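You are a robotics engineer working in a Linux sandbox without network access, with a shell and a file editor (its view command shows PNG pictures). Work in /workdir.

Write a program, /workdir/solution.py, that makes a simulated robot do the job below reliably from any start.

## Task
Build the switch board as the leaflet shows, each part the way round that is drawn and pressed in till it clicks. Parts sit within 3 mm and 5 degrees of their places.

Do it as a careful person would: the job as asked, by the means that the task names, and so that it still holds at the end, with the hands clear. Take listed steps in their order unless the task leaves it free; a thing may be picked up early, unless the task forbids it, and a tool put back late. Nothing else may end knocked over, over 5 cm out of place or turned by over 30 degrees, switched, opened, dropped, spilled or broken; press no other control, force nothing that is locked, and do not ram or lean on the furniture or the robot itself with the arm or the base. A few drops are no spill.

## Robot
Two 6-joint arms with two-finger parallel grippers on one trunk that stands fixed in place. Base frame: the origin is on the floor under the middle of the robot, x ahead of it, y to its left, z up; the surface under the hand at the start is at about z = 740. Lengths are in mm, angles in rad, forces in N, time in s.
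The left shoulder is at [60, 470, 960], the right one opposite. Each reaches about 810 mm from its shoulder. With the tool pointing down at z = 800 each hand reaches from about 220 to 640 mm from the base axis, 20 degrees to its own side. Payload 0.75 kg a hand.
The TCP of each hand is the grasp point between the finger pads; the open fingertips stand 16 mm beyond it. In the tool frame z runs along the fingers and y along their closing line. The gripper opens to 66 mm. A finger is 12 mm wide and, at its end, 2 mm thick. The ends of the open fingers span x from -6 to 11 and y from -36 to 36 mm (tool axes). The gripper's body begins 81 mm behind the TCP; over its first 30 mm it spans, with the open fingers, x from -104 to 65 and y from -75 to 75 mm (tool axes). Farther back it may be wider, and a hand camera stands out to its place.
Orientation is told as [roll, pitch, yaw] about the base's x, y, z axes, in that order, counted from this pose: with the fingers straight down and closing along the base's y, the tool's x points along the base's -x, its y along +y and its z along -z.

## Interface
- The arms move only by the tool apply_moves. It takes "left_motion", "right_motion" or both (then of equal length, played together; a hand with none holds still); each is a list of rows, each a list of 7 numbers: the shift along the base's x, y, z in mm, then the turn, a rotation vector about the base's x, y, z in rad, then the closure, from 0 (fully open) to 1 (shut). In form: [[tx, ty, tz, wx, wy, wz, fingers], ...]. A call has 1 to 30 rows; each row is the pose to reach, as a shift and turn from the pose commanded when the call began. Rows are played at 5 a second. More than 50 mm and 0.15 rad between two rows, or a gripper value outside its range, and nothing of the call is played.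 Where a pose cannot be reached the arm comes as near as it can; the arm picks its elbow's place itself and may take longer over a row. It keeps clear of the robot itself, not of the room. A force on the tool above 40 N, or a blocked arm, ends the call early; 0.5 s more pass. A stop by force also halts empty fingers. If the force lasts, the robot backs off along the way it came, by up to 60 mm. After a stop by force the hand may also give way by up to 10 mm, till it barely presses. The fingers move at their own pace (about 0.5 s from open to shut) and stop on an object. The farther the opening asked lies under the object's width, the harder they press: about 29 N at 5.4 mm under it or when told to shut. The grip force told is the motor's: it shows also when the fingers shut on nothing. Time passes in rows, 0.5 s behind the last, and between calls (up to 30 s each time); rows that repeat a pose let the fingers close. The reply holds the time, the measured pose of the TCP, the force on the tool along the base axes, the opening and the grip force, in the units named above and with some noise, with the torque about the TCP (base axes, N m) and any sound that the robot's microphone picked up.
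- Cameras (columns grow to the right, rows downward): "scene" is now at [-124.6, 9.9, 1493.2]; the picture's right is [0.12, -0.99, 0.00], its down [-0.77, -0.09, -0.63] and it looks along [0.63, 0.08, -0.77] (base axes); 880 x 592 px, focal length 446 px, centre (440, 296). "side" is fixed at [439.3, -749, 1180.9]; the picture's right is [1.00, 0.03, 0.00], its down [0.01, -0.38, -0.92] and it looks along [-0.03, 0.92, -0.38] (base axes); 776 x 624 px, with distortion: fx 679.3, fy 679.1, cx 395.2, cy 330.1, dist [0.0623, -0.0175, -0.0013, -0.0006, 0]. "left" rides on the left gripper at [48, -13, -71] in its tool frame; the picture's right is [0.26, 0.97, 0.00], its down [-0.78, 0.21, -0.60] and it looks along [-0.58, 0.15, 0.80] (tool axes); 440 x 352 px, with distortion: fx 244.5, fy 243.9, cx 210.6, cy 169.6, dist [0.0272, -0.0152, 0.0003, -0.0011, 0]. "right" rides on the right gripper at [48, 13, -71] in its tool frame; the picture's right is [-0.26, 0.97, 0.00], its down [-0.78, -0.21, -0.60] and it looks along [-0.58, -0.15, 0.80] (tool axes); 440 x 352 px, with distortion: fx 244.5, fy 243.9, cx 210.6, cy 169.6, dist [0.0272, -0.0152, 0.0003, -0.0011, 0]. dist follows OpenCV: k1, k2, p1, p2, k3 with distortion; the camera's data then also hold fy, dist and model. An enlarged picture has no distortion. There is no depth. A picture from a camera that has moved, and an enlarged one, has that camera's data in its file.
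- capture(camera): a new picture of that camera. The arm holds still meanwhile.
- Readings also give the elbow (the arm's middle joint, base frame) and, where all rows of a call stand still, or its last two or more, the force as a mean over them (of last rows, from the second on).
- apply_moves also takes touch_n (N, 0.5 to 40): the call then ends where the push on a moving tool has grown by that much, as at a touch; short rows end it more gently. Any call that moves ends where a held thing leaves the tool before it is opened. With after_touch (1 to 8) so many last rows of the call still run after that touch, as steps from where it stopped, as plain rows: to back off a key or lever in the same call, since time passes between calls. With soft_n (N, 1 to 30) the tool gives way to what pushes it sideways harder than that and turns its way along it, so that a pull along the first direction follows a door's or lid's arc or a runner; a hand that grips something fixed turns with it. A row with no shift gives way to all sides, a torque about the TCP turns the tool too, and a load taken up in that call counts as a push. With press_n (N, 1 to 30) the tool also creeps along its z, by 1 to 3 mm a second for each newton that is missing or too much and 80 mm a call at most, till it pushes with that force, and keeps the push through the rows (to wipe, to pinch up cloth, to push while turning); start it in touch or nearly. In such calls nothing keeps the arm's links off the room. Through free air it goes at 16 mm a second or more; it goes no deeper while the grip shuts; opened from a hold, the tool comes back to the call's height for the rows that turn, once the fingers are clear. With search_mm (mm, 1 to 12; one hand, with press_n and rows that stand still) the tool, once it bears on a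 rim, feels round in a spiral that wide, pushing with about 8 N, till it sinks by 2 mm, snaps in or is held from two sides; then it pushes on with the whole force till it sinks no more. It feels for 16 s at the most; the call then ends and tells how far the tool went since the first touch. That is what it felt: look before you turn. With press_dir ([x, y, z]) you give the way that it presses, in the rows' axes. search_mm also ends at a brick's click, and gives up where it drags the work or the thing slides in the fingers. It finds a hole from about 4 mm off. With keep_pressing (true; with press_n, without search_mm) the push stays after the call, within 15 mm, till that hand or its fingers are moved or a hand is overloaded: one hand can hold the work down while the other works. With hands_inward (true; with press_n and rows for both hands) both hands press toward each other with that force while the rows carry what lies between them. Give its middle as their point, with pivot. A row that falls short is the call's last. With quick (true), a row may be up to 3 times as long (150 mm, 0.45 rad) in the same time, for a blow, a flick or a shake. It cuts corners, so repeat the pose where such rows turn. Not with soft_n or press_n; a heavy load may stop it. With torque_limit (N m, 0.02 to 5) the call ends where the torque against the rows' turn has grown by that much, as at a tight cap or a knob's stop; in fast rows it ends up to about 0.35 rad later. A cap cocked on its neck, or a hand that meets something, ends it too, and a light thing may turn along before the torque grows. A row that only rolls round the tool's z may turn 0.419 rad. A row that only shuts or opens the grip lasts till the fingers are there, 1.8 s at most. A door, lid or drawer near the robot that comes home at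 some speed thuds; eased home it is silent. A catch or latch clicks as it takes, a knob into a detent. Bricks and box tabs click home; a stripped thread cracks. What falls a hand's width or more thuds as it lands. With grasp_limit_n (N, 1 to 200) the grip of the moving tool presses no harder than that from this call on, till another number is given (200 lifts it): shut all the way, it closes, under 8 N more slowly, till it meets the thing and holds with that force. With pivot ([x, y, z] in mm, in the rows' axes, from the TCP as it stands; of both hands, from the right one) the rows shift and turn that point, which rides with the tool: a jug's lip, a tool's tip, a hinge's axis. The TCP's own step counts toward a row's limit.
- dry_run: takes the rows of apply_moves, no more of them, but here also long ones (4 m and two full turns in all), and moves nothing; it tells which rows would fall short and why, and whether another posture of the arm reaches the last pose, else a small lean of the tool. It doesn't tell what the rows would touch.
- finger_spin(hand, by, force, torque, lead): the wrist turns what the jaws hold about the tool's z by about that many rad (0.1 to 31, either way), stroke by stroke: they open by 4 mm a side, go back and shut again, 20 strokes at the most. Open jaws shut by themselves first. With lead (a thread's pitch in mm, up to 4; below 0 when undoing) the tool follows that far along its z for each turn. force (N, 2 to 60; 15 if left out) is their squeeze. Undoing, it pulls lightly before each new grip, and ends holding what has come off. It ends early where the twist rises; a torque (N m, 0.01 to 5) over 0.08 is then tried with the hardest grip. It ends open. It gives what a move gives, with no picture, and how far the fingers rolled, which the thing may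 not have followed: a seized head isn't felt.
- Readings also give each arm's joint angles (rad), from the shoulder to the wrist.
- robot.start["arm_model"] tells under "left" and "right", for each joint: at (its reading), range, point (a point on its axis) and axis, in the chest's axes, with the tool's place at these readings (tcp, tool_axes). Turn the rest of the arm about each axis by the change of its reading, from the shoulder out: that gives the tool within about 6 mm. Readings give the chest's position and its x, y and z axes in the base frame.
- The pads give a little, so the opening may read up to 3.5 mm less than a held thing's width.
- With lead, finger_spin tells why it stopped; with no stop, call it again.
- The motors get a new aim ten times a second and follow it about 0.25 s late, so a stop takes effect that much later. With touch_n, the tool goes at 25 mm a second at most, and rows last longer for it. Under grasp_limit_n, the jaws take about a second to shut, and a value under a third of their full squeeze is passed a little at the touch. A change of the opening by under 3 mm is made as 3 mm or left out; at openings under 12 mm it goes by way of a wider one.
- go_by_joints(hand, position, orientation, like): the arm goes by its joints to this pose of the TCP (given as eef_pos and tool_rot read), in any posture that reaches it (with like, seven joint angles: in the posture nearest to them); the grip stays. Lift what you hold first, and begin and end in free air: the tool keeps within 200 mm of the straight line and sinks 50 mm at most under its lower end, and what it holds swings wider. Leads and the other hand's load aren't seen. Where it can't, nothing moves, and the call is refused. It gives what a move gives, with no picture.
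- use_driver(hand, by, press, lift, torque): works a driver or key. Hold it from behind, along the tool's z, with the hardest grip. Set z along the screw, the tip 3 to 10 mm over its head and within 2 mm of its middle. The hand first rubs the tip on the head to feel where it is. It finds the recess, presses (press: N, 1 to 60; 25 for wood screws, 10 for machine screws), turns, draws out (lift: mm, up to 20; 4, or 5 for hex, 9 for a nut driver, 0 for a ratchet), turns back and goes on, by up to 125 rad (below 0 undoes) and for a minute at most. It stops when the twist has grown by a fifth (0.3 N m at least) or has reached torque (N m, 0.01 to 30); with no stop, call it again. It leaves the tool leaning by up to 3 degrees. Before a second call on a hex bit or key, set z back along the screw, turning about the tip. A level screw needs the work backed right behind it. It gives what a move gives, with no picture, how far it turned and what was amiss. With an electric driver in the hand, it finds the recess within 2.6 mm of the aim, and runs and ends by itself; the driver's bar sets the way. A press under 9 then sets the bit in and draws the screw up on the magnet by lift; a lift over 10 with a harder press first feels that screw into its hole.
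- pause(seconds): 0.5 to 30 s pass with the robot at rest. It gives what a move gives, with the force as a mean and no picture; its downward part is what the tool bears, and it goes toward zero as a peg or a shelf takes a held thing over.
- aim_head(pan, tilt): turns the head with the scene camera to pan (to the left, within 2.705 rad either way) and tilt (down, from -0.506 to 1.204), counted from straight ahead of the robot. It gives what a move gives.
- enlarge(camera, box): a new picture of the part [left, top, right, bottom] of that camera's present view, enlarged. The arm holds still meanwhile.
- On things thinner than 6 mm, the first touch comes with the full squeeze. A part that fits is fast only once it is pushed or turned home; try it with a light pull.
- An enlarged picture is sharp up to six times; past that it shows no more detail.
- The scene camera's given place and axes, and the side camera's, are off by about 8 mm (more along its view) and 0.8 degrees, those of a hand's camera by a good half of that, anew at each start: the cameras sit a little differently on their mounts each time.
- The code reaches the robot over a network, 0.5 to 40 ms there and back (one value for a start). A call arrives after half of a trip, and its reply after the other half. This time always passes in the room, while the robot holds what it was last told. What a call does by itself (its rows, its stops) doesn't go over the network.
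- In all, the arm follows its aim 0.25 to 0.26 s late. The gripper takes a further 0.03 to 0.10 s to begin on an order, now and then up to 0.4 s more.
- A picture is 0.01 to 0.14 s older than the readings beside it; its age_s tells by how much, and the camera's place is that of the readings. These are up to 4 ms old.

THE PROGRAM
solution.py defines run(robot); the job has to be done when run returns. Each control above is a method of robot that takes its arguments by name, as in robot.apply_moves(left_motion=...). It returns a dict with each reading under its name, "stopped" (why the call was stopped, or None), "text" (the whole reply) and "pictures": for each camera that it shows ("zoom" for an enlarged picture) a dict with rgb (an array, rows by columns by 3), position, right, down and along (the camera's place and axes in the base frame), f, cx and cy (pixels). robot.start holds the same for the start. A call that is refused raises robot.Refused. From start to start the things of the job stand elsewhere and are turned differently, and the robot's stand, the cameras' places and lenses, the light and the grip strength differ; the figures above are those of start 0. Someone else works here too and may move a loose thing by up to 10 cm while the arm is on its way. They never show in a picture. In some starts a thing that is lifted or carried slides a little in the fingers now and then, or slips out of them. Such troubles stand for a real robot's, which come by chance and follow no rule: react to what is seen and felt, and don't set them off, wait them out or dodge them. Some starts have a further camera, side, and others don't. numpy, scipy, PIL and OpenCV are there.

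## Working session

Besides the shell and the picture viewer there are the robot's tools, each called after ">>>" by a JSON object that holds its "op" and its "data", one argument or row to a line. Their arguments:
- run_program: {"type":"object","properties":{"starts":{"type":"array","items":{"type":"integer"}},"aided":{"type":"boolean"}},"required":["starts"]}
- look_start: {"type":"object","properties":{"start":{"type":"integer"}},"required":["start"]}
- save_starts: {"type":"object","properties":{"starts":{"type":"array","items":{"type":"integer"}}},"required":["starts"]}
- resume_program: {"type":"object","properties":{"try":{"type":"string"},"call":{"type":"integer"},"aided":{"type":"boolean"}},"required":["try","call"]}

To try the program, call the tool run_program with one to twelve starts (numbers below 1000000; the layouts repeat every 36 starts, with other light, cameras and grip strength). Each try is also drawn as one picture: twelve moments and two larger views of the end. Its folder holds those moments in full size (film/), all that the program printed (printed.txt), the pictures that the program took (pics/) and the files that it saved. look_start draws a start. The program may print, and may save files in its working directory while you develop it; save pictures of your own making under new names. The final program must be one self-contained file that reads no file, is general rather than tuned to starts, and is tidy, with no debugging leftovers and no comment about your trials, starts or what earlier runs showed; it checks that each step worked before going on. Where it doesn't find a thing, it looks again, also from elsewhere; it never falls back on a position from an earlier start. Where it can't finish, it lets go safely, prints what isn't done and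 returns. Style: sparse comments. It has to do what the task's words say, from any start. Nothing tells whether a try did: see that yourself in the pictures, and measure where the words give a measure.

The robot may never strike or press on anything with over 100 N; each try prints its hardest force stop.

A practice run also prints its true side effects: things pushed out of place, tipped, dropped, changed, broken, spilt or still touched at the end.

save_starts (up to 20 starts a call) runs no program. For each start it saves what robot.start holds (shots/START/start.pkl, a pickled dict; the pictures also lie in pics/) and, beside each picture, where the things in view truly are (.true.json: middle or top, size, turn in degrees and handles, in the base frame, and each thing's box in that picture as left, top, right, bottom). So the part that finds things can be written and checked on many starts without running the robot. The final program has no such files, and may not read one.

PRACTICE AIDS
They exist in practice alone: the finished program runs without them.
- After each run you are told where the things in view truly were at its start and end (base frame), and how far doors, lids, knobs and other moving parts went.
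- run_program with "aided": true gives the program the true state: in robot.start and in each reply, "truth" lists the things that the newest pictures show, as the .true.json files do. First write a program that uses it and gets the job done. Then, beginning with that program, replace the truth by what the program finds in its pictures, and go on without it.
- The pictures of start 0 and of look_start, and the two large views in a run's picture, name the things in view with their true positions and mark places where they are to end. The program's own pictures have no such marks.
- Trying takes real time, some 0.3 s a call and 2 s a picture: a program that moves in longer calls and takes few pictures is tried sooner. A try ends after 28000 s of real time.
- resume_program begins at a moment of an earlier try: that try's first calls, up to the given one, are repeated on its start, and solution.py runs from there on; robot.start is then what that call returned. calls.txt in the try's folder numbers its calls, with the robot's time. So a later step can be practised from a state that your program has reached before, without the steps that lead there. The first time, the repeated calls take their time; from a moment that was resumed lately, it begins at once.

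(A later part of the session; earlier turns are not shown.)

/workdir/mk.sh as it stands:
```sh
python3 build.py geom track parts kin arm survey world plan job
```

```bash
cd /workdir && export OMP_NUM_THREADS=1 OPENBLAS_NUM_THREADS=1 && cat build.py && FINAL=1 OUT=tmp/final.py sh mk.sh && wc -l tmp/final.py && awk 'length>120' tmp/final.py | head; grep -n "LOG\|TAG\|CLOCK\|DEV" tmp/final.py; sed -n 1,420p tmp/final.py
```

```text
import sys,re,os
out=''
for n in sys.argv[1:]:
    t=open(f'/workdir/src/{n}.py').read()
    t=re.sub(r'^from \w+ import \*\n','',t,flags=re.M)
    if os.environ.get('FINAL'):
        t=re.sub(r'^.*# DEV\n','',t,flags=re.M); t=re.sub(r'\n{4,}','\n\n\n',t)
    out+=t.strip('\n')+'\n\n\n'
open(os.environ.get('OUT','/workdir/solution.py'),'w').write(out.rstrip('\n')+'\n')
2087 tmp/final.py
"""Builds the switch board of the leaflet.

The head camera finds the box and the parts by fitting their shapes to its pictures. The hands' cameras correct the
arms' errors and measure each part in the fingers. A part is lowered into its place, let go, and pressed with the
fingertips till it clicks. After any setback the hand is freed and the bench is looked over again.
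Lengths are in mm, angles in rad, forces in N; poses are 4 x 4 matrices.
"""
import collections
import copy
import functools
import itertools

import cv2
import numpy as np
from scipy.optimize import linear_sum_assignment
from scipy.spatial import ConvexHull
from scipy.spatial.transform import Rotation

BENCH_Z = 740.0
BATTEN_Z = BENCH_Z + 14
X, Y, Z = np.eye(3)


# ---------------------------------------------------------------- poses

def pose(shift=(0, 0, 0), turn=(0, 0, 0)):
    T = np.eye(4)
    T[:3, :3] = cv2.Rodrigues(np.array(turn, float))[0]
    T[:3, 3] = shift
    return T


def flat(x, y, z, yaw=0.0):
    return pose((x, y, z), (0, 0, yaw))


def raised(T, height):
    return pose(height * Z) @ T


def inv(T):
    out = np.eye(4)
    out[:3, :3] = T[:3, :3].T
    out[:3, 3] = -T[:3, :3].T @ T[:3, 3]
    return out


def apply(T, points):
    return np.asarray(points, float) @ T[:3, :3].T + T[:3, 3]


def apply_each(poses, points):
    poses = np.float32(poses)
    return np.float32(points) @ poses[:, :3, :3].transpose(0, 2, 1) + poses[:, None, :3, 3]


def rotvec(T):
    return Rotation.from_matrix(T[:3, :3]).as_rotvec()


def twist(T):
    return np.r_[T[:3, 3], rotvec(T)]


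def yaw_of(T):
    return np.arctan2(T[1, 0] - T[0, 1], T[0, 0] + T[1, 1])


def tilt_of(T):
    return np.arccos(np.clip(T[2, 2], -1, 1))


def wrap(angle, period=2 * np.pi):
    return (angle + period / 2) % period - period / 2


def norm(v):
    return np.linalg.norm(v, axis=-1)


def unit(v):
    return v / np.maximum(norm(v), 1e-9)[..., None]


# ---------------------------------------------------------------- shapes

PAINT = {
    'bench': (105, 135, 115), 'white': (240, 245, 233), 'black': (40, 44, 42), 'slate': (68, 72, 72),
    'grey': (168, 178, 176), 'steel': (135, 142, 145), 'knob': (100, 108, 112), 'beige': (235, 222, 168),
    'blue': (48, 80, 160), 'green': (48, 135, 64), 'brass': (160, 135, 50), 'red': (215, 80, 78),
    'orange': (225, 150, 62), 'wood': (122, 80, 54), 'pine': (132, 98, 60), 'mark': (62, 64, 63),
}
PAINTS = list(PAINT)
COLOURS = np.array(list(PAINT.values()), float)
Solid = collections.namedtuple('Solid', 'paint corners rounding', defaults=[0.0])


def block(paint, length, width, z0, z1, x=0.0, y=0.0, rounding=0.0):
    corners = itertools.product((x - length / 2, x + length / 2), (y - width / 2, y + width / 2), (z0, z1))
    return Solid(paint, np.array(list(corners)), rounding)


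def disc(paint, diameter, z0, z1, x=0.0, y=0.0, sides=12, top=None):
    a = np.arange(sides) * 2 * np.pi / sides
    outward = np.c_[np.cos(a), np.sin(a)] / (1 + np.cos(np.pi / sides))
    rings = [np.c_[(x, y) + d * outward, np.full(sides, z)] for d, z in ((diameter, z0), (top or diameter, z1))]
    return Solid(paint, np.vstack(rings))


class Shape:
    """A rigid thing made of painted convex solids."""

    def __init__(self, *solids):
        planes, paints, first, edges = [], [], [], []
        for paint, corners, rounding in solids:
            hull = ConvexHull(corners)
            faces, face_of = np.unique(hull.equations.round(5) + 0.0, axis=0, return_inverse=True)
            first.append(len(planes))
            planes += list(faces)
            paints += [PAINTS.index(paint)] * len(faces)
            for i, k in itertools.product(range(len(face_of)), range(3)):
                sides = face_of[[i, hull.neighbors[i, k]]]
                if sides[0] < sides[1]:
                    edges.append([*corners[np.delete(hull.simplices[i], k)], *(rounding * faces[sides, :3])])
        self.planes, self.paints, self.first = np.array(planes), np.array(paints), np.array(first)
        self.edges = np.array(edges)
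        self.solids = [solid.corners for solid in solids]
        self.corners = np.vstack(self.solids)
        self.low, self.high = self.corners.min(0), self.corners.max(0)
        self.middle, self.radius = (self.low + self.high) / 2, norm(self.high - self.low) / 2

    def tracing(self, *solids):
        """The same shape, to be fitted by the edges of these solids alone."""
        shape = copy.copy(self)
        shape.edges = Shape(*solids).edges
        return shape

    def edge_points(self, eye, pixel, spacing):
        """Points along the crisp edges, their directions, and the shift to where each edge shows if it is rounded."""
        step = pixel * spacing
        counts = np.diff(np.r_[0, np.cumsum(norm(self.edges[:, 1] - self.edges[:, 0])) / step].round()).astype(int)
        which = np.repeat(np.arange(len(counts)), counts)
        share = (np.arange(len(which)) - (np.cumsum(counts) - counts)[which] + 0.5) / counts[which]
        a, b, m, n = self.edges[which].transpose(1, 0, 2)
        points = a + share[:, None] * (b - a)
        facing_m, facing_n = (((eye - points) * normal).sum(1, keepdims=True) for normal in (m, n))
        bulge = np.where(facing_m * facing_n < 0, m * abs(facing_n) + n * abs(facing_m), m + n)
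        crisp = (np.minimum(facing_m, facing_n)[:, 0] < 0) | (norm(m) < 2.5 * pixel)
        return np.array([points, unit(b - a), norm(m)[:, None] * unit(bulge) - m - n])[:, crisp]

    def cast(self, origin, rays):
        """Distance to the first face that each ray meets, and that face."""
        slope = rays @ self.planes[:, :3].T + 1e-12
        t = -(self.planes[:, :3] @ origin + self.planes[:, 3]) / slope
        entering = np.where(slope < 0, t, -1e9)
        enter = np.maximum.reduceat(entering, self.first, axis=1)
        leave = np.minimum.reduceat(np.where(slope > 0, t, 1e9), self.first, axis=1)
        depth = np.where((enter < leave) & (enter > 0), enter, 1e9).min(1)
        return depth, np.abs(entering - depth[:, None]).argmin(1)

    def distance(self, points):
        """Lower bound of the distance from the surface, negative inside."""
        d = points @ self.planes[:, :3].T + self.planes[:, 3]
        return np.maximum.reduceat(d, self.first, axis=1).min(1)


def cast(things, origin, rays):
    """Depth, paint, face normal and owner of what each ray meets among (shape, pose) pairs."""
    depth = (BENCH_Z - origin[2]) / np.minimum(rays[:, 2], -1e-3)
    depth, paint, owner = depth + 30, np.zeros(len(rays), int), np.full(len(rays), -1)
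    normal = np.tile(Z, (len(rays), 1))
    for k, (shape, T) in enumerate(things):
        centre = apply(T, shape.middle) - origin
        near = np.flatnonzero(centre @ centre - np.maximum(rays @ centre, 0) ** 2 < shape.radius ** 2)
        if len(near):
            d, face = shape.cast(apply(inv(T), origin), rays[near] @ T[:3, :3])
            hit = d < depth[near]
            near, face = near[hit], face[hit]
            depth[near], paint[near], owner[near] = d[hit], shape.paints[face], k
            normal[near] = shape.planes[face, :3] @ T[:3, :3].T
    return depth, paint, normal, owner


def shaded(paint, normal):
    return COLOURS[paint] * (0.64 + 0.36 * np.maximum(normal[:, 2:], 0))


# ---------------------------------------------------------------- fitting shapes to pictures

class View:
    """A picture without distortion, and the pose of its camera."""

    def __init__(self, picture, blur=0.7):
        self.rgb = cv2.GaussianBlur(picture['rgb'].astype(np.float32), (0, 0), blur)
        self.f = picture['f']
        self.centre = np.array([picture['cx'], picture['cy']]) - 0.5
        self.size = np.array(self.rgb.shape[1::-1])
        self.told = np.eye(4)
        axes = np.c_[picture['right'], picture['down'], picture['along']]
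        self.told[:3] = np.c_[Rotation.from_matrix(axes).as_matrix(), picture['position']]
        self.T = self.told
        self.hidden = np.zeros(self.rgb.shape[:2], np.uint8)

    def project(self, points):
        p = apply(inv(self.T), points)
        return self.centre + self.f * p[..., :2] / np.maximum(p[..., 2:], 1.0)

    def rays(self, pixels):
        return unit(np.c_[(pixels - self.centre) / self.f, np.ones(len(pixels))]) @ self.T[:3, :3].T

    def sample(self, pixels, image=None):
        grid = pixels.astype(np.float32).reshape(len(pixels), -1, 2)
        image = self.rgb if image is None else image
        out = cv2.remap(image, grid, None, cv2.INTER_LINEAR, borderMode=cv2.BORDER_REPLICATE)
        return out.reshape(pixels.shape[:-1] + image.shape[2:])

    def shows(self, pixels, border=3):
        inside = ((pixels > border) & (pixels < self.size - 1 - border)).all(-1)
        column, row = np.moveaxis(np.clip(pixels.round().astype(int), 0, self.size - 1), -1, 0)
        return inside & (self.hidden[row, column] == 0)


class Outline:
    """The edges of some things that a view should show, with the change of colour across each."""

    def __init__(self, view, things, others=(), spacing=4.0):
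        self.view = view
        origin = view.T[:3, 3]
        parts = []
        for shape, T in things:
            eye = apply(inv(T), origin)
            p, d, shift = shape.edge_points(eye, norm(shape.middle - eye) / view.f, spacing)
            parts.append([apply(T, p), d @ T[:3, :3].T, apply(T, p + shift)])
        sharp, along, points = np.concatenate(parts, axis=1)
        keep = view.shows(view.project(sharp)) & (norm(np.cross(along, unit(sharp - origin))) > 0.3)
        scene = list(things) + list(others)
        keep[keep] = cast(scene, origin, unit(sharp[keep] - origin))[0] > norm(sharp[keep] - origin) - 0.3
        sharp, along, points = sharp[keep], along[keep], points[keep]
        pixels = view.project(sharp)
        across = unit(view.project(sharp + 0.1 * along) - pixels)[:, ::-1] * (1, -1)
        (depth0, paint0, normal0, _), (depth1, paint1, normal1, _) = (
            cast(scene, origin, view.rays(pixels + side * across)) for side in (-1.5, 1.5))
        step = shaded(paint1, normal1) - shaded(paint0, normal0)
        keep = (paint0 != paint1) | (norm(normal1 - normal0) > 0.6) | (np.abs(depth1 - depth0) > 25)
        self.points, self.across, self.step = points[keep], across[keep], step[keep]
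        self.pixels = view.project(self.points)

    def strength(self, slope):
        """How well colour slopes, given per edge point, agree with the expected change."""
        expected = np.einsum('nkc,nc->nk', slope, unit(self.step).astype(np.float32))
        doubt = np.clip(1.2 - norm(self.step) / 90, 0.0, 0.8)[:, None]
        return np.maximum(expected, doubt * norm(slope))

    def best_shifts(self, reach, count):
        """The shifts in the picture, up to reach pixels, at which the edges match best."""
        stride = max(1.0, reach / 14)
        image = cv2.GaussianBlur(self.view.rgb, (0, 0), 0.6 * stride)
        line = np.arange(-np.ceil(reach / stride), np.ceil(reach / stride) + 1) * stride
        shifts = np.stack(np.meshgrid(line, line), -1).reshape(-1, 2)
        at, half = self.pixels[:, None] + shifts, stride * self.across[:, None]
        s = self.strength(self.view.sample(at + half, image) - self.view.sample(at - half, image))
        score = (s / (s + 30)).mean(0) * (1 - 0.15 * (norm(shifts) / reach) ** 2)
        grid = score.reshape(len(line), -1)
        peaks = np.flatnonzero(grid >= cv2.dilate(grid, np.ones((3, 3))))
        return shifts[peaks[np.argsort(-score[peaks])[:count]]]

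    def find(self, reach):
        """Offsets and weights of the three best edges across each point."""
        line = np.arange(-np.ceil(reach) - 2, np.ceil(reach) + 3)
        at = self.pixels[:, None] + line[:, None] * self.across[:, None]
        side = self.across[:, None, ::-1] * (1, -1)
        profile = sum(self.view.sample(at + k * side) for k in (-1, 0, 1)) / 3
        s = self.strength(profile[:, 2:] - profile[:, :-2])
        before, middle, after = s[:, :-2], s[:, 1:-1], s[:, 2:]
        peak = (middle > before) & (middle >= after) & (middle > 4)
        offset = line[2:-2] + 0.5 * (after - before) / np.maximum(2 * middle - before - after, 1e-3) * peak
        weight = peak * middle ** 2 / (middle ** 2 + (9 + 0.12 * norm(self.step)[:, None]) ** 2)
        best = np.argsort(-weight, axis=1)[:, :3]
        return np.take_along_axis(offset, best, 1), np.take_along_axis(weight, best, 1)


def placed(T, things):
    return [(shape, T @ local) for shape, local in things]


class Fit:
    """Pose of a rigid group of things that best matches the edges in the views.

    sigma says how far (mm, rad) the pose may lie from the prior, along the prior's own axes."""

    def __init__(self, views, things, prior, sigma, others=(), start=None, reaches=(6, 3, 2), spacing=4.0):
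        self.T = prior if start is None else start
        self.score, self.count = 0.0, 0
        stiffness = np.diag(1 / np.square(sigma))
        self.cov = np.linalg.inv(stiffness)
        for reach in reaches:
            outlines = [Outline(view, placed(self.T, things), others, spacing) for view in views]
            found = [(o, apply(inv(self.T), o.points), *o.find(reach)) for o in outlines if len(o.points) > 5]
            if not found:
                self.score, self.count = 0.0, 0
                return
            for width in np.geomspace(reach * 0.7, max(0.6, reach * 0.2), 5):
                J, miss, weight = (np.concatenate(x) for x in zip(*(self.terms(*f, width) for f in found)))
                H = (J.T * weight) @ J / width ** 2 + stiffness
                step = np.linalg.solve(H, (J.T * weight) @ miss / width ** 2 - stiffness @ twist(inv(prior) @ self.T))
                self.T = self.T @ pose(step[:3], step[3:])
            self.score, self.count, self.cov = weight.mean(), len(weight), np.linalg.inv(H)

    def terms(self, outline, local, offsets, weights, width):
        view = outline.view
        C = inv(view.T) @ self.T
        p = apply(C, local)
        pixels = view.centre + view.f * p[:, :2] / p[:, 2:]
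        miss = offsets - ((pixels - outline.pixels) * outline.across).sum(1)[:, None]
        weights = weights * np.exp(-0.5 * (miss / width) ** 2)
        slope = np.c_[outline.across, -(outline.across * p[:, :2]).sum(1) / p[:, 2]] * view.f / p[:, 2:] @ C[:3, :3]
        mean = (miss * weights).sum(1) / (weights.sum(1) + 1e-9)
        return np.c_[slope, np.cross(local, slope)], mean, weights.max(1)


def search(view, things, prior, sigma, reach, others=(), count=4):
    """The best fit in one view when the things may show up to reach pixels from where they are expected."""
    outline = Outline(view, placed(prior, things), others, spacing=6)
    starts = [prior]
    if len(outline.points) > 10:
        depth = np.median(apply(inv(view.T), outline.points)[:, 2])
        starts = [pose(view.T[:3, :2] @ shift * depth / view.f) @ prior for shift in outline.best_shifts(reach, count)]
    reaches = (12, 7, 4, 2) if reach > 20 else (6, 3, 2)
    return max((Fit([view], things, prior, sigma, others, start, reaches) for start in starts), key=lambda f: f.score)


def refined(view, shape, T, pivot, doubts, others):
    """Pose and score of a thing under the least doubt about the pivot's pose that no greater one clearly beats."""
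    best, local = None, inv(pivot) @ T
    for sigma, reach in doubts:
        fit = search(view, [(shape, local)], pivot, sigma, reach * view.f / norm((pivot - view.T)[:3, 3]), others, 3)
        if not best or fit.score * min(1, fit.count / (best.count + 1)) > best.score + 0.11:
            best = fit
    return best.T @ local, best.score


def mask(view, things, margin=4):
    """Leaves the part of a view that these things cover out of all fits."""
    u, v = np.meshgrid(np.arange(0, view.size[0], 4) + 1.5, np.arange(0, view.size[1], 4) + 1.5)
    covered = cast(things, view.T[:3, 3], view.rays(np.c_[u.ravel(), v.ravel()]))[3].reshape(u.shape) >= 0
    covered = cv2.resize(covered.astype(np.uint8), None, fx=4, fy=4, interpolation=cv2.INTER_NEAREST)
    view.hidden = cv2.dilate(covered, np.ones((2 * margin + 1,) * 2))[:view.size[1], :view.size[0]]


# ---------------------------------------------------------------- the kit
# Axes of every part as it sits in the board: x to the back, y to the left, z up.

def ring(paint, length, width, hole_length, hole_width, z0, z1, x=0.0, y=0.0):
    ends = [block(paint, (length - hole_length) / 2, width, z0, z1, x + s * (length + hole_length) / 4, y)
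            for s in (-1, 1)]
    sides = [block(paint, length, (width - hole_width) / 2, z0, z1, x, y + s * (width + hole_width) / 4)
             for s in (-1, 1)]
    return ends + sides


def body(width):
    return block('black', 39.2, width, 1, 17.7)


def module(paint, slots=1):
    return [block(paint, 44.45, PITCH * slots - 0.7, 17.45, 28.45, rounding=0.75), body(PITCH * slots - 4.3)]


def rocker(paint):
    profile = ((0, 27), (0, 29.4), (19.95, 32), (20.55, 27))
    halves = [np.array([(s * x, y, z) for x, z in profile for y in (-9, 9)]) for s in (-1, 1)]
    return module(paint) + [Solid(paint, half) for half in halves]


def link(paint):
    screws = [disc('grey', 5, 21, 22.8, 0, 8.5 * k) for k in range(-2, 3)]
    return [block(paint, 14, 50, -0.2, 14.9, rounding=1.2), block('brass', 8.8, 43.8, 14.9, 21, rounding=0.3)] + screws


def regulator():
    dots = [disc('mark', 2.4, 27, 28.6, 18.5 * np.cos(a), 18.5 * np.sin(a), sides=6) for a in np.arange(8) * np.pi / 4]
    return module('white', 2) + dots + [disc('grey', 6, 28, 34.5), disc('grey', 6, 34.5, 38.5, top=2.6)]


def grid_frame():
    solids = ring('steel', 166, 204, 129.8, 176.2, -4, 0)
    solids += [block('steel', 50.2, 204, -4, 0), block('grey', 11.4, 119.5, 0, 11.7)]
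    for x, ribs in ((ROW, (2, 1, -1, -2, -3)), (-ROW, (3, 2, 1, -1, -2, -3))):
        solids += [block('steel', 41, 3.8, -4, 0, x, k * PITCH) for k in ribs]
    return solids


def back_box():
    solids = ring('wood', 166, 204, 152.3, 190.3, 9.6, 51.7)
    solids += [block('wood', 166, 204, 5, 9.6), block('pine', 194, 232, 0, 5)]
    for paint, y in (('blue', 45), ('green', -45)):
        solids += ring(paint, 21.3, 57.4, 15, 51, 9.6, 16.4, 0, y)
    for sx, sy in itertools.product((-1, 1), repeat=2):
        solids += [block('pine', 44, 13, 5, 21, sx * 74.5, sy * 109), block('pine', 13, 44, 5, 21, sx * 90, sy * 93.5)]
    return solids


ROW, PITCH = 45.0, 22.5
PIN_HOLES = [disc('mark', 8.5, 27, 28.6, 11.1)] + [disc('mark', 6.2, 27, 28.6, -8.9, y) for y in (-9.5, 9.5)]
BORE = disc('mark', 7, -0.1, 1)
SHAPES = {
    'box': Shape(*back_box()),
    'frame': Shape(*grid_frame()),
    'cover': Shape(*ring('beige', 174, 212, 136.1, 181.4, -7, 0), *ring('beige', 43.9, 190, 13.9, 121.7, -7, 0)),
    'neutral link': Shape(*link('blue')),
    'earth link': Shape(*link('green')),
    'outlet': Shape(*module('white', 2), *PIN_HOLES),
    'regulator': Shape(*regulator()),
    'switch': Shape(*rocker('white')),
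    'bell push': Shape(*rocker('beige'), disc('blue', 12, 28, 31.5)),
    'neon': Shape(*module('white'), block('red', 27.9, 13.8, 27, 29.9, rounding=0.4)),
    'aerial outlet': Shape(*module('grey'), disc('brass', 9.55, 28, 32.9), disc('mark', 6, 32, 33.7)),
    'fuse base': Shape(*ring('slate', 44.45, 21.8, 26.4, 10.4, 17.45, 28.5), body(18.2)),
    'fuse carrier': Shape(block('orange', 32, 14, 7.35, 19.3, rounding=1.5), block('grey', 25.9, 9.8, 0.7, 8)),
    'knob': Shape(disc('knob', 30, 0, 14, sides=24, top=29.3), BORE),
```

```bash
cd /workdir && sed -n 420,860p tmp/final.py
```

```text
    'knob': Shape(disc('knob', 30, 0, 14, sides=24, top=29.3), BORE),
}
TELLTALES = {
    'outlet': SHAPES['outlet'].tracing(*PIN_HOLES),
    'regulator': SHAPES['regulator'].tracing(body(40.7)),
    'knob': SHAPES['knob'].tracing(BORE),
    'frame': SHAPES['frame'].tracing(block('steel', 41, 3.8, -4, 0, -ROW, -3 * PITCH)),
}
FAMILIES = [{'outlet', 'regulator'}, {'switch', 'neon', 'aerial outlet', 'bell push'}]


class Thing:
    def __init__(self, kind, T):
        self.kind, self.shape, self.T = kind, SHAPES[kind], T
        self.large, self.quality, self.handled = self.shape.radius > 60, 0.0, False

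    @property
    def middle(self):
        return apply(self.T, self.shape.middle)

    @property
    def upright(self):
        """Whether it stands on the bench the way up that it sits in the board."""
        return tilt_of(self.T) < 0.1 and self.T[2, 3] < (BATTEN_Z + 10 if self.large else BENCH_Z + 3)

    def distance(self, point):
        return self.shape.distance(apply(inv(self.T), [point]))[0]


def solids_of(things, but=()):
    return [(thing.shape, thing.T) for thing in things if thing not in but]


def akin(kind, other):
    return kind == other or any({kind, other} <= family for family in FAMILIES)


def look_alikes(kind):
    """Turns of a part that only small details tell apart."""
    if kind == 'knob':
        return [pose(), pose(SHAPES[kind].high[2] * Z, np.pi * X)]
    quarters = {'outlet': (0, 1, 2, 3), 'regulator': (0, 1), 'frame': (0, 2)}.get(kind, (0,))
    return [flat(0, 0, 0, k * np.pi / 2) for k in quarters]


def telltale_score(view, kind, T, others):
    """How well the details show that tell a part's way round; middling where they are hidden."""
    marks = [(TELLTALES[kind], np.eye(4))]
    fit = Fit([view], marks, T, np.repeat([0.02, 0.0002], 3), others, reaches=(3,), spacing=2)
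    return fit.score if fit.count else 0.3


def symmetries(kind):
    count = {'outlet': 1, 'frame': 1, 'knob': 24}.get(kind, 2)
    return [flat(0, 0, 0, k * 2 * np.pi / count) for k in range(count)]


class Step:
    """A place in the board. Entry and release are the heights over it at which the part engages and is let go."""

    def __init__(self, stage, kind, x, y, z, entry, release):
        self.stage, self.kind, self.place, self.entry, self.release = stage, kind, flat(x, y, z), entry, release
        self.thing, self.has_clicked = None, False
        self.tries, self.setbacks, self.failed_grips, self.presses = 0, 0, (), ()


FRAME_Z = 55.7


def slot(stage, kind, row, column):
    return Step(stage, kind, row * ROW, column * PITCH, FRAME_Z - 17.4, 17.4, 12)


BACK, FRONT = 1, -1
STEPS = [
    Step(2, 'neutral link', 0, 45, 9.6, 6.8, 2), Step(2, 'earth link', 0, -45, 9.6, 6.8, 2),
    Step(3, 'frame', 0, 0, FRAME_Z, 7, 2),
    slot(4, 'outlet', BACK, 0), slot(4, 'outlet', BACK, 3), slot(4, 'regulator', FRONT, 0),
    slot(5, 'switch', BACK, 1.5), slot(5, 'switch', BACK, -1.5), slot(5, 'switch', FRONT, 2.5),
    slot(5, 'switch', FRONT, 3.5), slot(5, 'switch', FRONT, -1.5), slot(5, 'switch', FRONT, -3.5),
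    slot(6, 'fuse base', BACK, -2.5), slot(6, 'neon', BACK, -3.5),
    slot(6, 'aerial outlet', FRONT, -2.5), slot(6, 'bell push', FRONT, 1.5),
    Step(7, 'fuse carrier', ROW, -2.5 * PITCH, FRAME_Z + 3.7, 7.3, 3), Step(7, 'knob', -ROW, 0, FRAME_Z + 11.2, 8, 3),
    Step(8, 'cover', 0, 0, FRAME_Z + 7, 11.7, 12),
]


# ---------------------------------------------------------------- the gripper

TIP, CAMERA = np.array([3.4, 0.0, 16.2]), np.array([48.0, 0.0, -71.0])


def finger(side, length, opening=0.0):
    corners = [TIP + (x, side * (opening / 2 + y), -d) for d in (0, length)
               for x in (5.05 + 0.199 * d, -5.05 - 0.35 * d) for y in (0.098 * d, 1.42 + 0.454 * d)]
    return Solid('black', np.array(corners))


FINGERS = {side: Shape(finger(side, 70)) for side in (-1, 1)}


def fingers(tool, opening):
    return [(shape, tool @ pose(side * opening / 2 * Y)) for side, shape in FINGERS.items()]


def finger_points(opening):
    depths = np.r_[0:24:3, 24:70:7]
    return np.array([TIP + (x, side * (opening / 2 + y), -d) for side in (-1, 1) for d in depths
                     for x in (5.05 + 0.199 * d, 0, -5.05 - 0.35 * d) for y in (0.098 * d, 1.42 + 0.454 * d)])


def lattice(low, high):
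    return np.array(list(itertools.product(*(np.linspace(a, b, int((b - a) / 17) + 2) for a, b in zip(low, high)))))


HAND_POINTS = np.vstack([lattice(low, high) for low, high in (
    ((-27, -75, -100), (15, 75, -83)), ((30, -21, -80), (54, 21, -66)), ((50, -21, -92), (65, 21, -79)),
    ((-105, -26, -110), (-60, 26, -94)), ((-117, -26, -130), (-102, 26, -114)), ((-30, -33, -230), (30, 33, -180)))])


def hand(tip, heading, tilt):
    """Tool pose with the fingertips at a point, pointing down but for a tilt toward the heading."""
    return flat(*tip, heading) @ pose(turn=(np.pi - tilt) * Y) @ pose(-TIP)


# ---------------------------------------------------------------- arm kinematics

SIDES = {'left': -1, 'right': 1}
UPPER_ARM, FOREARM, HAND = np.array([59.55, 0, 300]), 300.0, 199.8
Q_LOW = np.array([-3.05, -1.81, 0.26, -3.05, -1.83, -3.05])
Q_HIGH = np.array([3.05, 1.2217, 3.10, 3.05, 2.19, 3.05])


def shoulder(side):
    return np.array([60.0, -470.0 * SIDES[side], 960.0])


def chain(side, q):
    """Tool pose, and a point and the axis of each joint."""
    s = SIDES[side]
    T, points, axes = np.eye(4), [], []
    for offset, axis, angle in zip((shoulder(side), 0 * Z, UPPER_ARM, FOREARM * Z, 0 * Z, 0 * Z),
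                                   (s * Z, Y, Y, s * Z, Y, s * Z), q):
        T = T @ pose(offset, axis * angle)
        points.append(T[:3, 3])
        axes.append(T[:3, :3] @ axis)
    return T @ pose(HAND * Z), np.array(points), np.array(axes)


def forward(side, q):
    return chain(side, q)[0]


def jacobian(side, q, point=(0, 0, 0)):
    T, points, axes = chain(side, q)
    return np.c_[np.cross(axes, apply(T, point) - points), axes].T


def inverse(side, T, lift_limit):
    """Joint angles for tool poses, and the spare reach of the wrist in mm."""
    s = SIDES[side]
    x, y, high = np.moveaxis(T[..., :3, 3] - HAND * T[..., :3, 2] - shoulder(side), -1, 0)
    heading, out = np.arctan2(y, x), np.hypot(x, y)
    upper, bend = norm(UPPER_ARM), np.arctan2(UPPER_ARM[0], UPPER_ARM[2])
    elbow_out, elbow_high = upper * np.sin(lift_limit + bend), upper * np.cos(lift_limit + bend)
    limit = np.where(high > 2 * elbow_high, np.sqrt(np.maximum((upper + FOREARM) ** 2 - high ** 2, 1)),
                     elbow_out + np.sqrt(np.maximum(FOREARM ** 2 - (high - elbow_high) ** 2, 1)))
    spare, out = limit - out, np.minimum(out, limit - 0.5)
    span = np.clip(np.hypot(out, high), 10, upper + FOREARM - 0.01)
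    lift = np.arctan2(out, high) - np.arccos((upper ** 2 + span ** 2 - FOREARM ** 2) / (2 * upper * span)) - bend
    elbow = np.arccos((span ** 2 - upper ** 2 - FOREARM ** 2) / (2 * upper * FOREARM)) + bend
    h, pitch = heading[..., None], (lift + elbow)[..., None]
    outward = np.cos(h) * T[..., 0, :3] + np.sin(h) * T[..., 1, :3]
    a = np.cos(pitch) * outward - np.sin(pitch) * T[..., 2, :3]
    b = np.cos(h) * T[..., 1, :3] - np.sin(h) * T[..., 0, :3]
    c = np.sin(pitch) * outward + np.cos(pitch) * T[..., 2, :3]
    return np.stack([s * heading, lift, elbow, s * np.arctan2(b[..., 2], a[..., 2]),
                     np.arccos(np.clip(c[..., 2], -1, 1)), s * np.arctan2(c[..., 1], -c[..., 0])], -1), spare


# ---------------------------------------------------------------- one arm

DOWN = pose(turn=np.pi * Y)
JOINT_STIFFNESS = np.array([43, 265, 227, 78, 37, 10.4]) * 1000.0
JOINT_SAG = np.array([23.3, 6.07, 2.58, 12.5, 26.2, 96]) / 1e6
JOINT_SLACK = np.array([2.5, 11, 5, 2.2, 4, 2.5]) / 1000
HAND_WEIGHT, ELBOW_WEIGHT = 5.8, 3.3
SHIFTS = np.mgrid[-5:5.1:0.25, -5:5.1:0.25, -9:1.1:0.25].reshape(3, -1).T
LEANS = np.mgrid[-19:20, -7:8, :1].reshape(3, -1).T / 70
LEANING = np.array([pose(turn=turn) for turn in LEANS])
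FIRST_DOUBT = np.diag(np.repeat([0.035, 0.035, 12, 0.015, 1, 0.008], 3) ** 2)


class Setback(Exception):
    """A step did not work out and has to be tried afresh."""


class Listener:
    """Passes calls on to the robot, and counts the parts that were heard to click in and not to pop out again."""

    def __init__(self, robot):
        self.robot, self.start, self.time = robot, robot.start, 0.0
        self.clicks, self.fresh_click = 0, False

    def call(self, control, **arguments):
        try:
            reply = getattr(self.robot, control)(**arguments)
        except self.robot.Refused as refusal:
            raise Setback(f'{control} was refused: {refusal}')
        for line in reply['text'].splitlines():
            if line.startswith('heard'):
                self.clicks += line.count('snap') - line.count('pop')
                self.fresh_click |= 'snap' in line
        self.time = reply.get('time_s', self.time)
        return reply

    def enlarge(self, camera, box):
        return self.call('enlarge', camera=camera, box=box.tolist())['pictures']['zoom']


def gap(goal, T, point=(0, 0, 0)):
    """Shift of a point and turn, both along the base axes, that take T to goal."""
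    return np.r_[apply(goal, point) - apply(T, point), rotvec(goal @ inv(T))]


def between(A, B, share):
    T = pose(turn=share * rotvec(B @ inv(A))) @ A
    T[:3, 3] = A[:3, 3] + share * (B - A)[:3, 3]
    return T


class Arm:
    """Moves one arm in true poses: learns its calibration errors and takes up the slack in its joints."""

    def __init__(self, robot, side):
        self.robot, self.side = robot, side
        self.parked, self.suspect = False, True
        self.unlearn()
        self.read(robot.start)
        self.anchor()
        self.closure = 1 - min(self.opening, 66) / 66
        self.camera = View(robot.start['pictures'][side])
        self.told_mount = inv(forward(side, self.q)) @ self.camera.told
        self.mount, self.mount_score = self.told_mount, 0.3

    def read(self, reply):
        self.q = np.delete(reply[self.side + '_joint angles'], 2)
        T = pose(reply[self.side + '_eef_pos'], Rotation.from_euler('xyz', reply[self.side + '_tool_rot']).as_rotvec())
        self.sharpen(T @ DOWN)
        self.opening = reply[self.side + '_opening']
        self.force = np.array(reply[self.side + '_contact_force'])

    def sharpen(self, T):
        """Refines the rounded joint readings with a reading of the tool's pose."""
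        scale = np.repeat([0.15, 0.0007], 3)
        A = np.vstack([jacobian(self.side, self.q) / scale[:, None], np.eye(6) / 0.0015])
        miss = np.r_[gap(T, forward(self.side, self.q)) / scale, np.zeros(6)]
        self.q = self.q + np.linalg.lstsq(A, miss, rcond=None)[0]

    def tool_at(self, q):
        e = self.errors
        foot = pose(shoulder(self.side))
        return foot @ pose(e[6:9], e[9:12]) @ inv(foot) @ forward(self.side, q + e[:6]) @ pose(e[12:15], e[15:])

    def solve(self, T):
        """Joint readings for true tool poses, and the spare reach."""
        e = self.errors
        foot = pose(shoulder(self.side))
        local = foot @ inv(pose(e[6:9], e[9:12])) @ inv(foot) @ T @ inv(pose(e[12:15], e[15:]))
        q, spare = inverse(self.side, local, Q_HIGH[1] + e[1])
        return q - e[:6], spare

    def solve_near(self, T, like):
        q = self.solve(T)[0] + self.errors[:6]
        postures = [posture - self.errors[:6] for posture in (q, np.r_[q[:3], q[3] + np.pi, -q[4], q[5] + np.pi])]
        return like + min((wrap(posture - like) for posture in postures), key=lambda change: np.abs(change).sum())

    @property
    def tool(self):
        return self.tool_at(self.q)

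    def sensitivity(self):
        T, base = self.tool, np.eye(6)
        base[:3, 3:] = np.cross(np.eye(3), T[:3, 3] - shoulder(self.side)).T
        return np.c_[jacobian(self.side, self.q + self.errors[:6]), base, np.kron(np.eye(2), T[:3, :3])]

    def unlearn(self):
        self.errors, self.doubt = np.zeros(18), FIRST_DOUBT

    def learn(self, true_tool, cov):
        """Updates the joint, base and tool errors from one measured pose of the tool."""
        prior, noise = self.errors, cov + np.diag(np.repeat([0.6, 0.003], 3) ** 2)
        for _ in range(3):
            H = self.sensitivity()
            gain = self.doubt @ H.T @ np.linalg.inv(H @ self.doubt @ H.T + noise)
            self.errors = prior + gain @ (gap(true_tool, self.tool) + H @ (self.errors - prior))
        self.doubt = self.doubt - gain @ H @ self.doubt + 2e-4 * FIRST_DOUBT

    def give(self, q):
        """How far the joints sag under the arm's weight, and how far friction keeps them behind their aim."""
        torque = -HAND_WEIGHT * jacobian(self.side, q, -145 * Z)[2]
        torque[1] += ELBOW_WEIGHT * (UPPER_ARM[0] * np.cos(q[1]) + UPPER_ARM[2] * np.sin(q[1]))
        slack = JOINT_SLACK.copy()
        slack[1] += 1e-6 * abs(torque[1])
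        return torque * JOINT_SAG, slack

    def anchor(self):
        self.aim, self.way = self.q - self.give(self.q)[0], np.zeros(6)

    def follow(self, path, opening=None, force=(0, 0, 0), free=True, **options):
        """Plays a list of joint targets, each led by sag and slack and by the spring of the given force."""
        if opening is not None:
            self.closure = float(np.clip(1 - opening / 66, 0, 1))
        aims, before = [], self.q
        for q in path:
            moving = np.abs(q - before) > 0.001
            self.way, before = np.where(moving, np.sign(q - before), self.way), np.where(moving, q, before)
            sag, slack = self.give(q)
            spring = np.array(force, float) @ jacobian(self.side, q, TIP)[:3] / JOINT_STIFFNESS
            aims.append(np.clip(q - sag + self.way * slack + spring, Q_LOW, Q_HIGH))
        rows = []
        for a, b in zip([self.aim] + aims, aims):
            for count in itertools.count(int(np.abs(b - a).max() / 0.25) + 1):
                line = np.linspace(a, b, count + 1)
                poses = [forward(self.side, q) for q in line]
                steps = np.array([gap(B, A) for A, B in zip(poses, poses[1:])])
                if norm(steps[:, :3]).max() < 45 and norm(steps[:, 3:]).max() < 0.145:
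                    break
            rows += list(line[1:])
        last = norm(steps[-1, :3]) + 200 * norm(steps[-1, 3:])
        rows += rows[-1:] * (4 if last > 12 else 2 if last > 2 else 1)
        start = self.q
        for k in range(0, len(rows), 30):
            origin = forward(self.side, self.aim)
            self.aim = rows[k:k + 30][-1]
            self.play([gap(forward(self.side, q), origin) for q in rows[k:k + 30]], **options)
        if free:
            self.correct_aim(start)

    def correct_aim(self, start):
        """Corrects the reckoned aim of the motors by where the joints came to rest in free air."""
        sag, slack = self.give(self.q)
        lead = self.aim + sag - self.q
        moved = (self.q - start) * self.way > 0.002
        self.aim = self.aim + 0.6 * (np.where(moved, np.sign(self.way) * slack, np.clip(lead, -slack, slack)) - lead)

    def play(self, rows, **options):
        motion = [[*map(float, row), self.closure] for row in rows]
        reply = self.robot.call('apply_moves', **{self.side + '_motion': motion}, **options)
        self.read(reply)
        if reply['stopped'] or ('out of reach' in reply['text'] and np.abs(self.q - self.aim).max() > 0.15):
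            self.anchor()
            raise Setback(reply['stopped'] or 'a pose was out of reach')

    def line(self, start, goal, step=30.0):
        """Joint targets on the straight way from the given joint angles to a tool pose."""
        A = self.tool_at(start)
        miss = gap(goal, A)
        count = int(max(norm(miss[:3]) / step, norm(miss[3:]) / 0.12)) + 1
        path = [start]
        for k in range(count):
            path.append(self.solve_near(between(A, goal, (k + 1) / count), path[-1]))
        return path[1:]

    def move(self, goal, step=30.0, **options):
        self.follow(self.line(self.q, goal, step), **options)

    def lift(self, height, step=8.0):
        self.move(raised(self.tool, height), step)

    def lean(self, goal, pivot, ease):
        """Leans a tool pose about a point by as little as brings it within reach, if it can with some mm of ease.

        Gives the pose and the angle, which is infinite where no lean will do."""
        leaning = pose(pivot) @ LEANING @ pose(-pivot) @ goal
        spare = self.solve(leaning)[1]
        costs = np.hypot(norm(LEANS * (100, 150, 0)), np.maximum(ease - spare, 0))
        best = np.where(spare > 2.5, costs, np.inf).argmin()
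        return leaning[best], norm(LEANS[best]) if spare[best] > 2.5 else np.inf

    def within_reach(self, goal, pivot, ease=0):
        tool, angle = self.lean(goal, pivot, ease)
        if np.isinf(angle):
            raise Setback('the place is out of reach with this grip')
        return tool

    def shift(self, point, wanted, free):
        """Moves a point of the tool by a few mm. Turns are too coarse for that, and so is turning the shoulder back."""
        start, (sag, slack) = self.q, self.give(self.q)
        per_mm = np.linalg.pinv(jacobian(self.side, self.aim))[:, :3]
        lead = self.aim + sag - start + SHIFTS @ per_mm.T
        travel = lead - np.clip(lead, -slack, slack)
        miss = wanted - travel @ jacobian(self.side, start + self.errors[:6], point)[:3].T
        best = np.argmin(miss ** 2 @ (1, 1, 0.5) + SHIFTS ** 2 @ (0.02, 0.02, 0) - 1000 * np.minimum(lead[:, 1], 0))
        self.aim, self.way = self.aim + per_mm @ SHIFTS[best], np.clip(lead[best] / slack, -1, 1)
        self.play([np.r_[SHIFTS[best], 0, 0, 0]] * 2)
        if free:
            self.correct_aim(start)

    def sink(self, point, goal, rim):
        """Lowers a point of the tool to a place step by step, and tells whether it got there.

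        From the height of the rim on, it expects a touch and gives way to the sides."""
        stalls, at = 0, apply(self.tool, point)
        while stalls < 2 and at[2] > goal[2] + 0.6:
            wanted = (goal - at) * (at[2] > rim - 1)
            wanted[2] = -min(np.clip((at[2] - rim) / 2.5, 1.8, 4), at[2] - goal[2] + 0.3)
            self.shift(point, wanted, at[2] + wanted[2] > rim + 2)
            before, at = at, apply(self.tool, point)
            stalls = stalls + 1 if before[2] - at[2] < 0.4 else 0
        return at[2] < goal[2] + 1.2

    def push(self, over, force):
        """Bears down with a force on the vertical through a pose, leading against the drift toward the shoulder."""
        outward = unit((over[:3, 3] - shoulder(self.side)) * (1, 1, 0))
        target = pose(0.17 * max(force - 4, 0) * outward) @ raised(over, gap(self.tool, over, TIP)[2] - 0.7)
        self.follow([self.solve_near(target, self.q)], force=-force * Z, free=False)

    def grip(self, opening, **options):
        self.closure = float(np.clip(1 - opening / 66, 0, 1))
        self.play(np.zeros((2, 6)), **options)

    def look(self, things=(), margin=5):
        """A picture of the hand camera's whole view, or enlarged on some things."""
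        size = self.camera.size
        half = middle = size / 2
        if things:
            self.camera.T = self.tool @ self.mount
            points = np.vstack([apply(T, lattice(shape.low - margin, shape.high + margin)) for shape, T in things])
            pixels = np.clip(self.camera.project(points), 0, size)
            half = max((np.ptp(pixels, axis=0) / size).max(), 0.2) * size / 2
            middle = np.clip((pixels.min(0) + pixels.max(0)) / 2, half, size - half)
        view = View(self.robot.enlarge(self.side, np.r_[middle - half, middle + half]))
        view.rgb *= np.clip(200 / np.percentile(view.rgb[::4, ::4], 98), 1, 1.7)
        self.sharpen(view.told @ inv(self.told_mount))
        view.T = self.tool @ self.mount
        mask(view, fingers(self.tool, self.opening), 2)
        return view

    def calibrate_camera(self):
        """Finds the true mount of the hand camera from the outline of the open fingers."""
```

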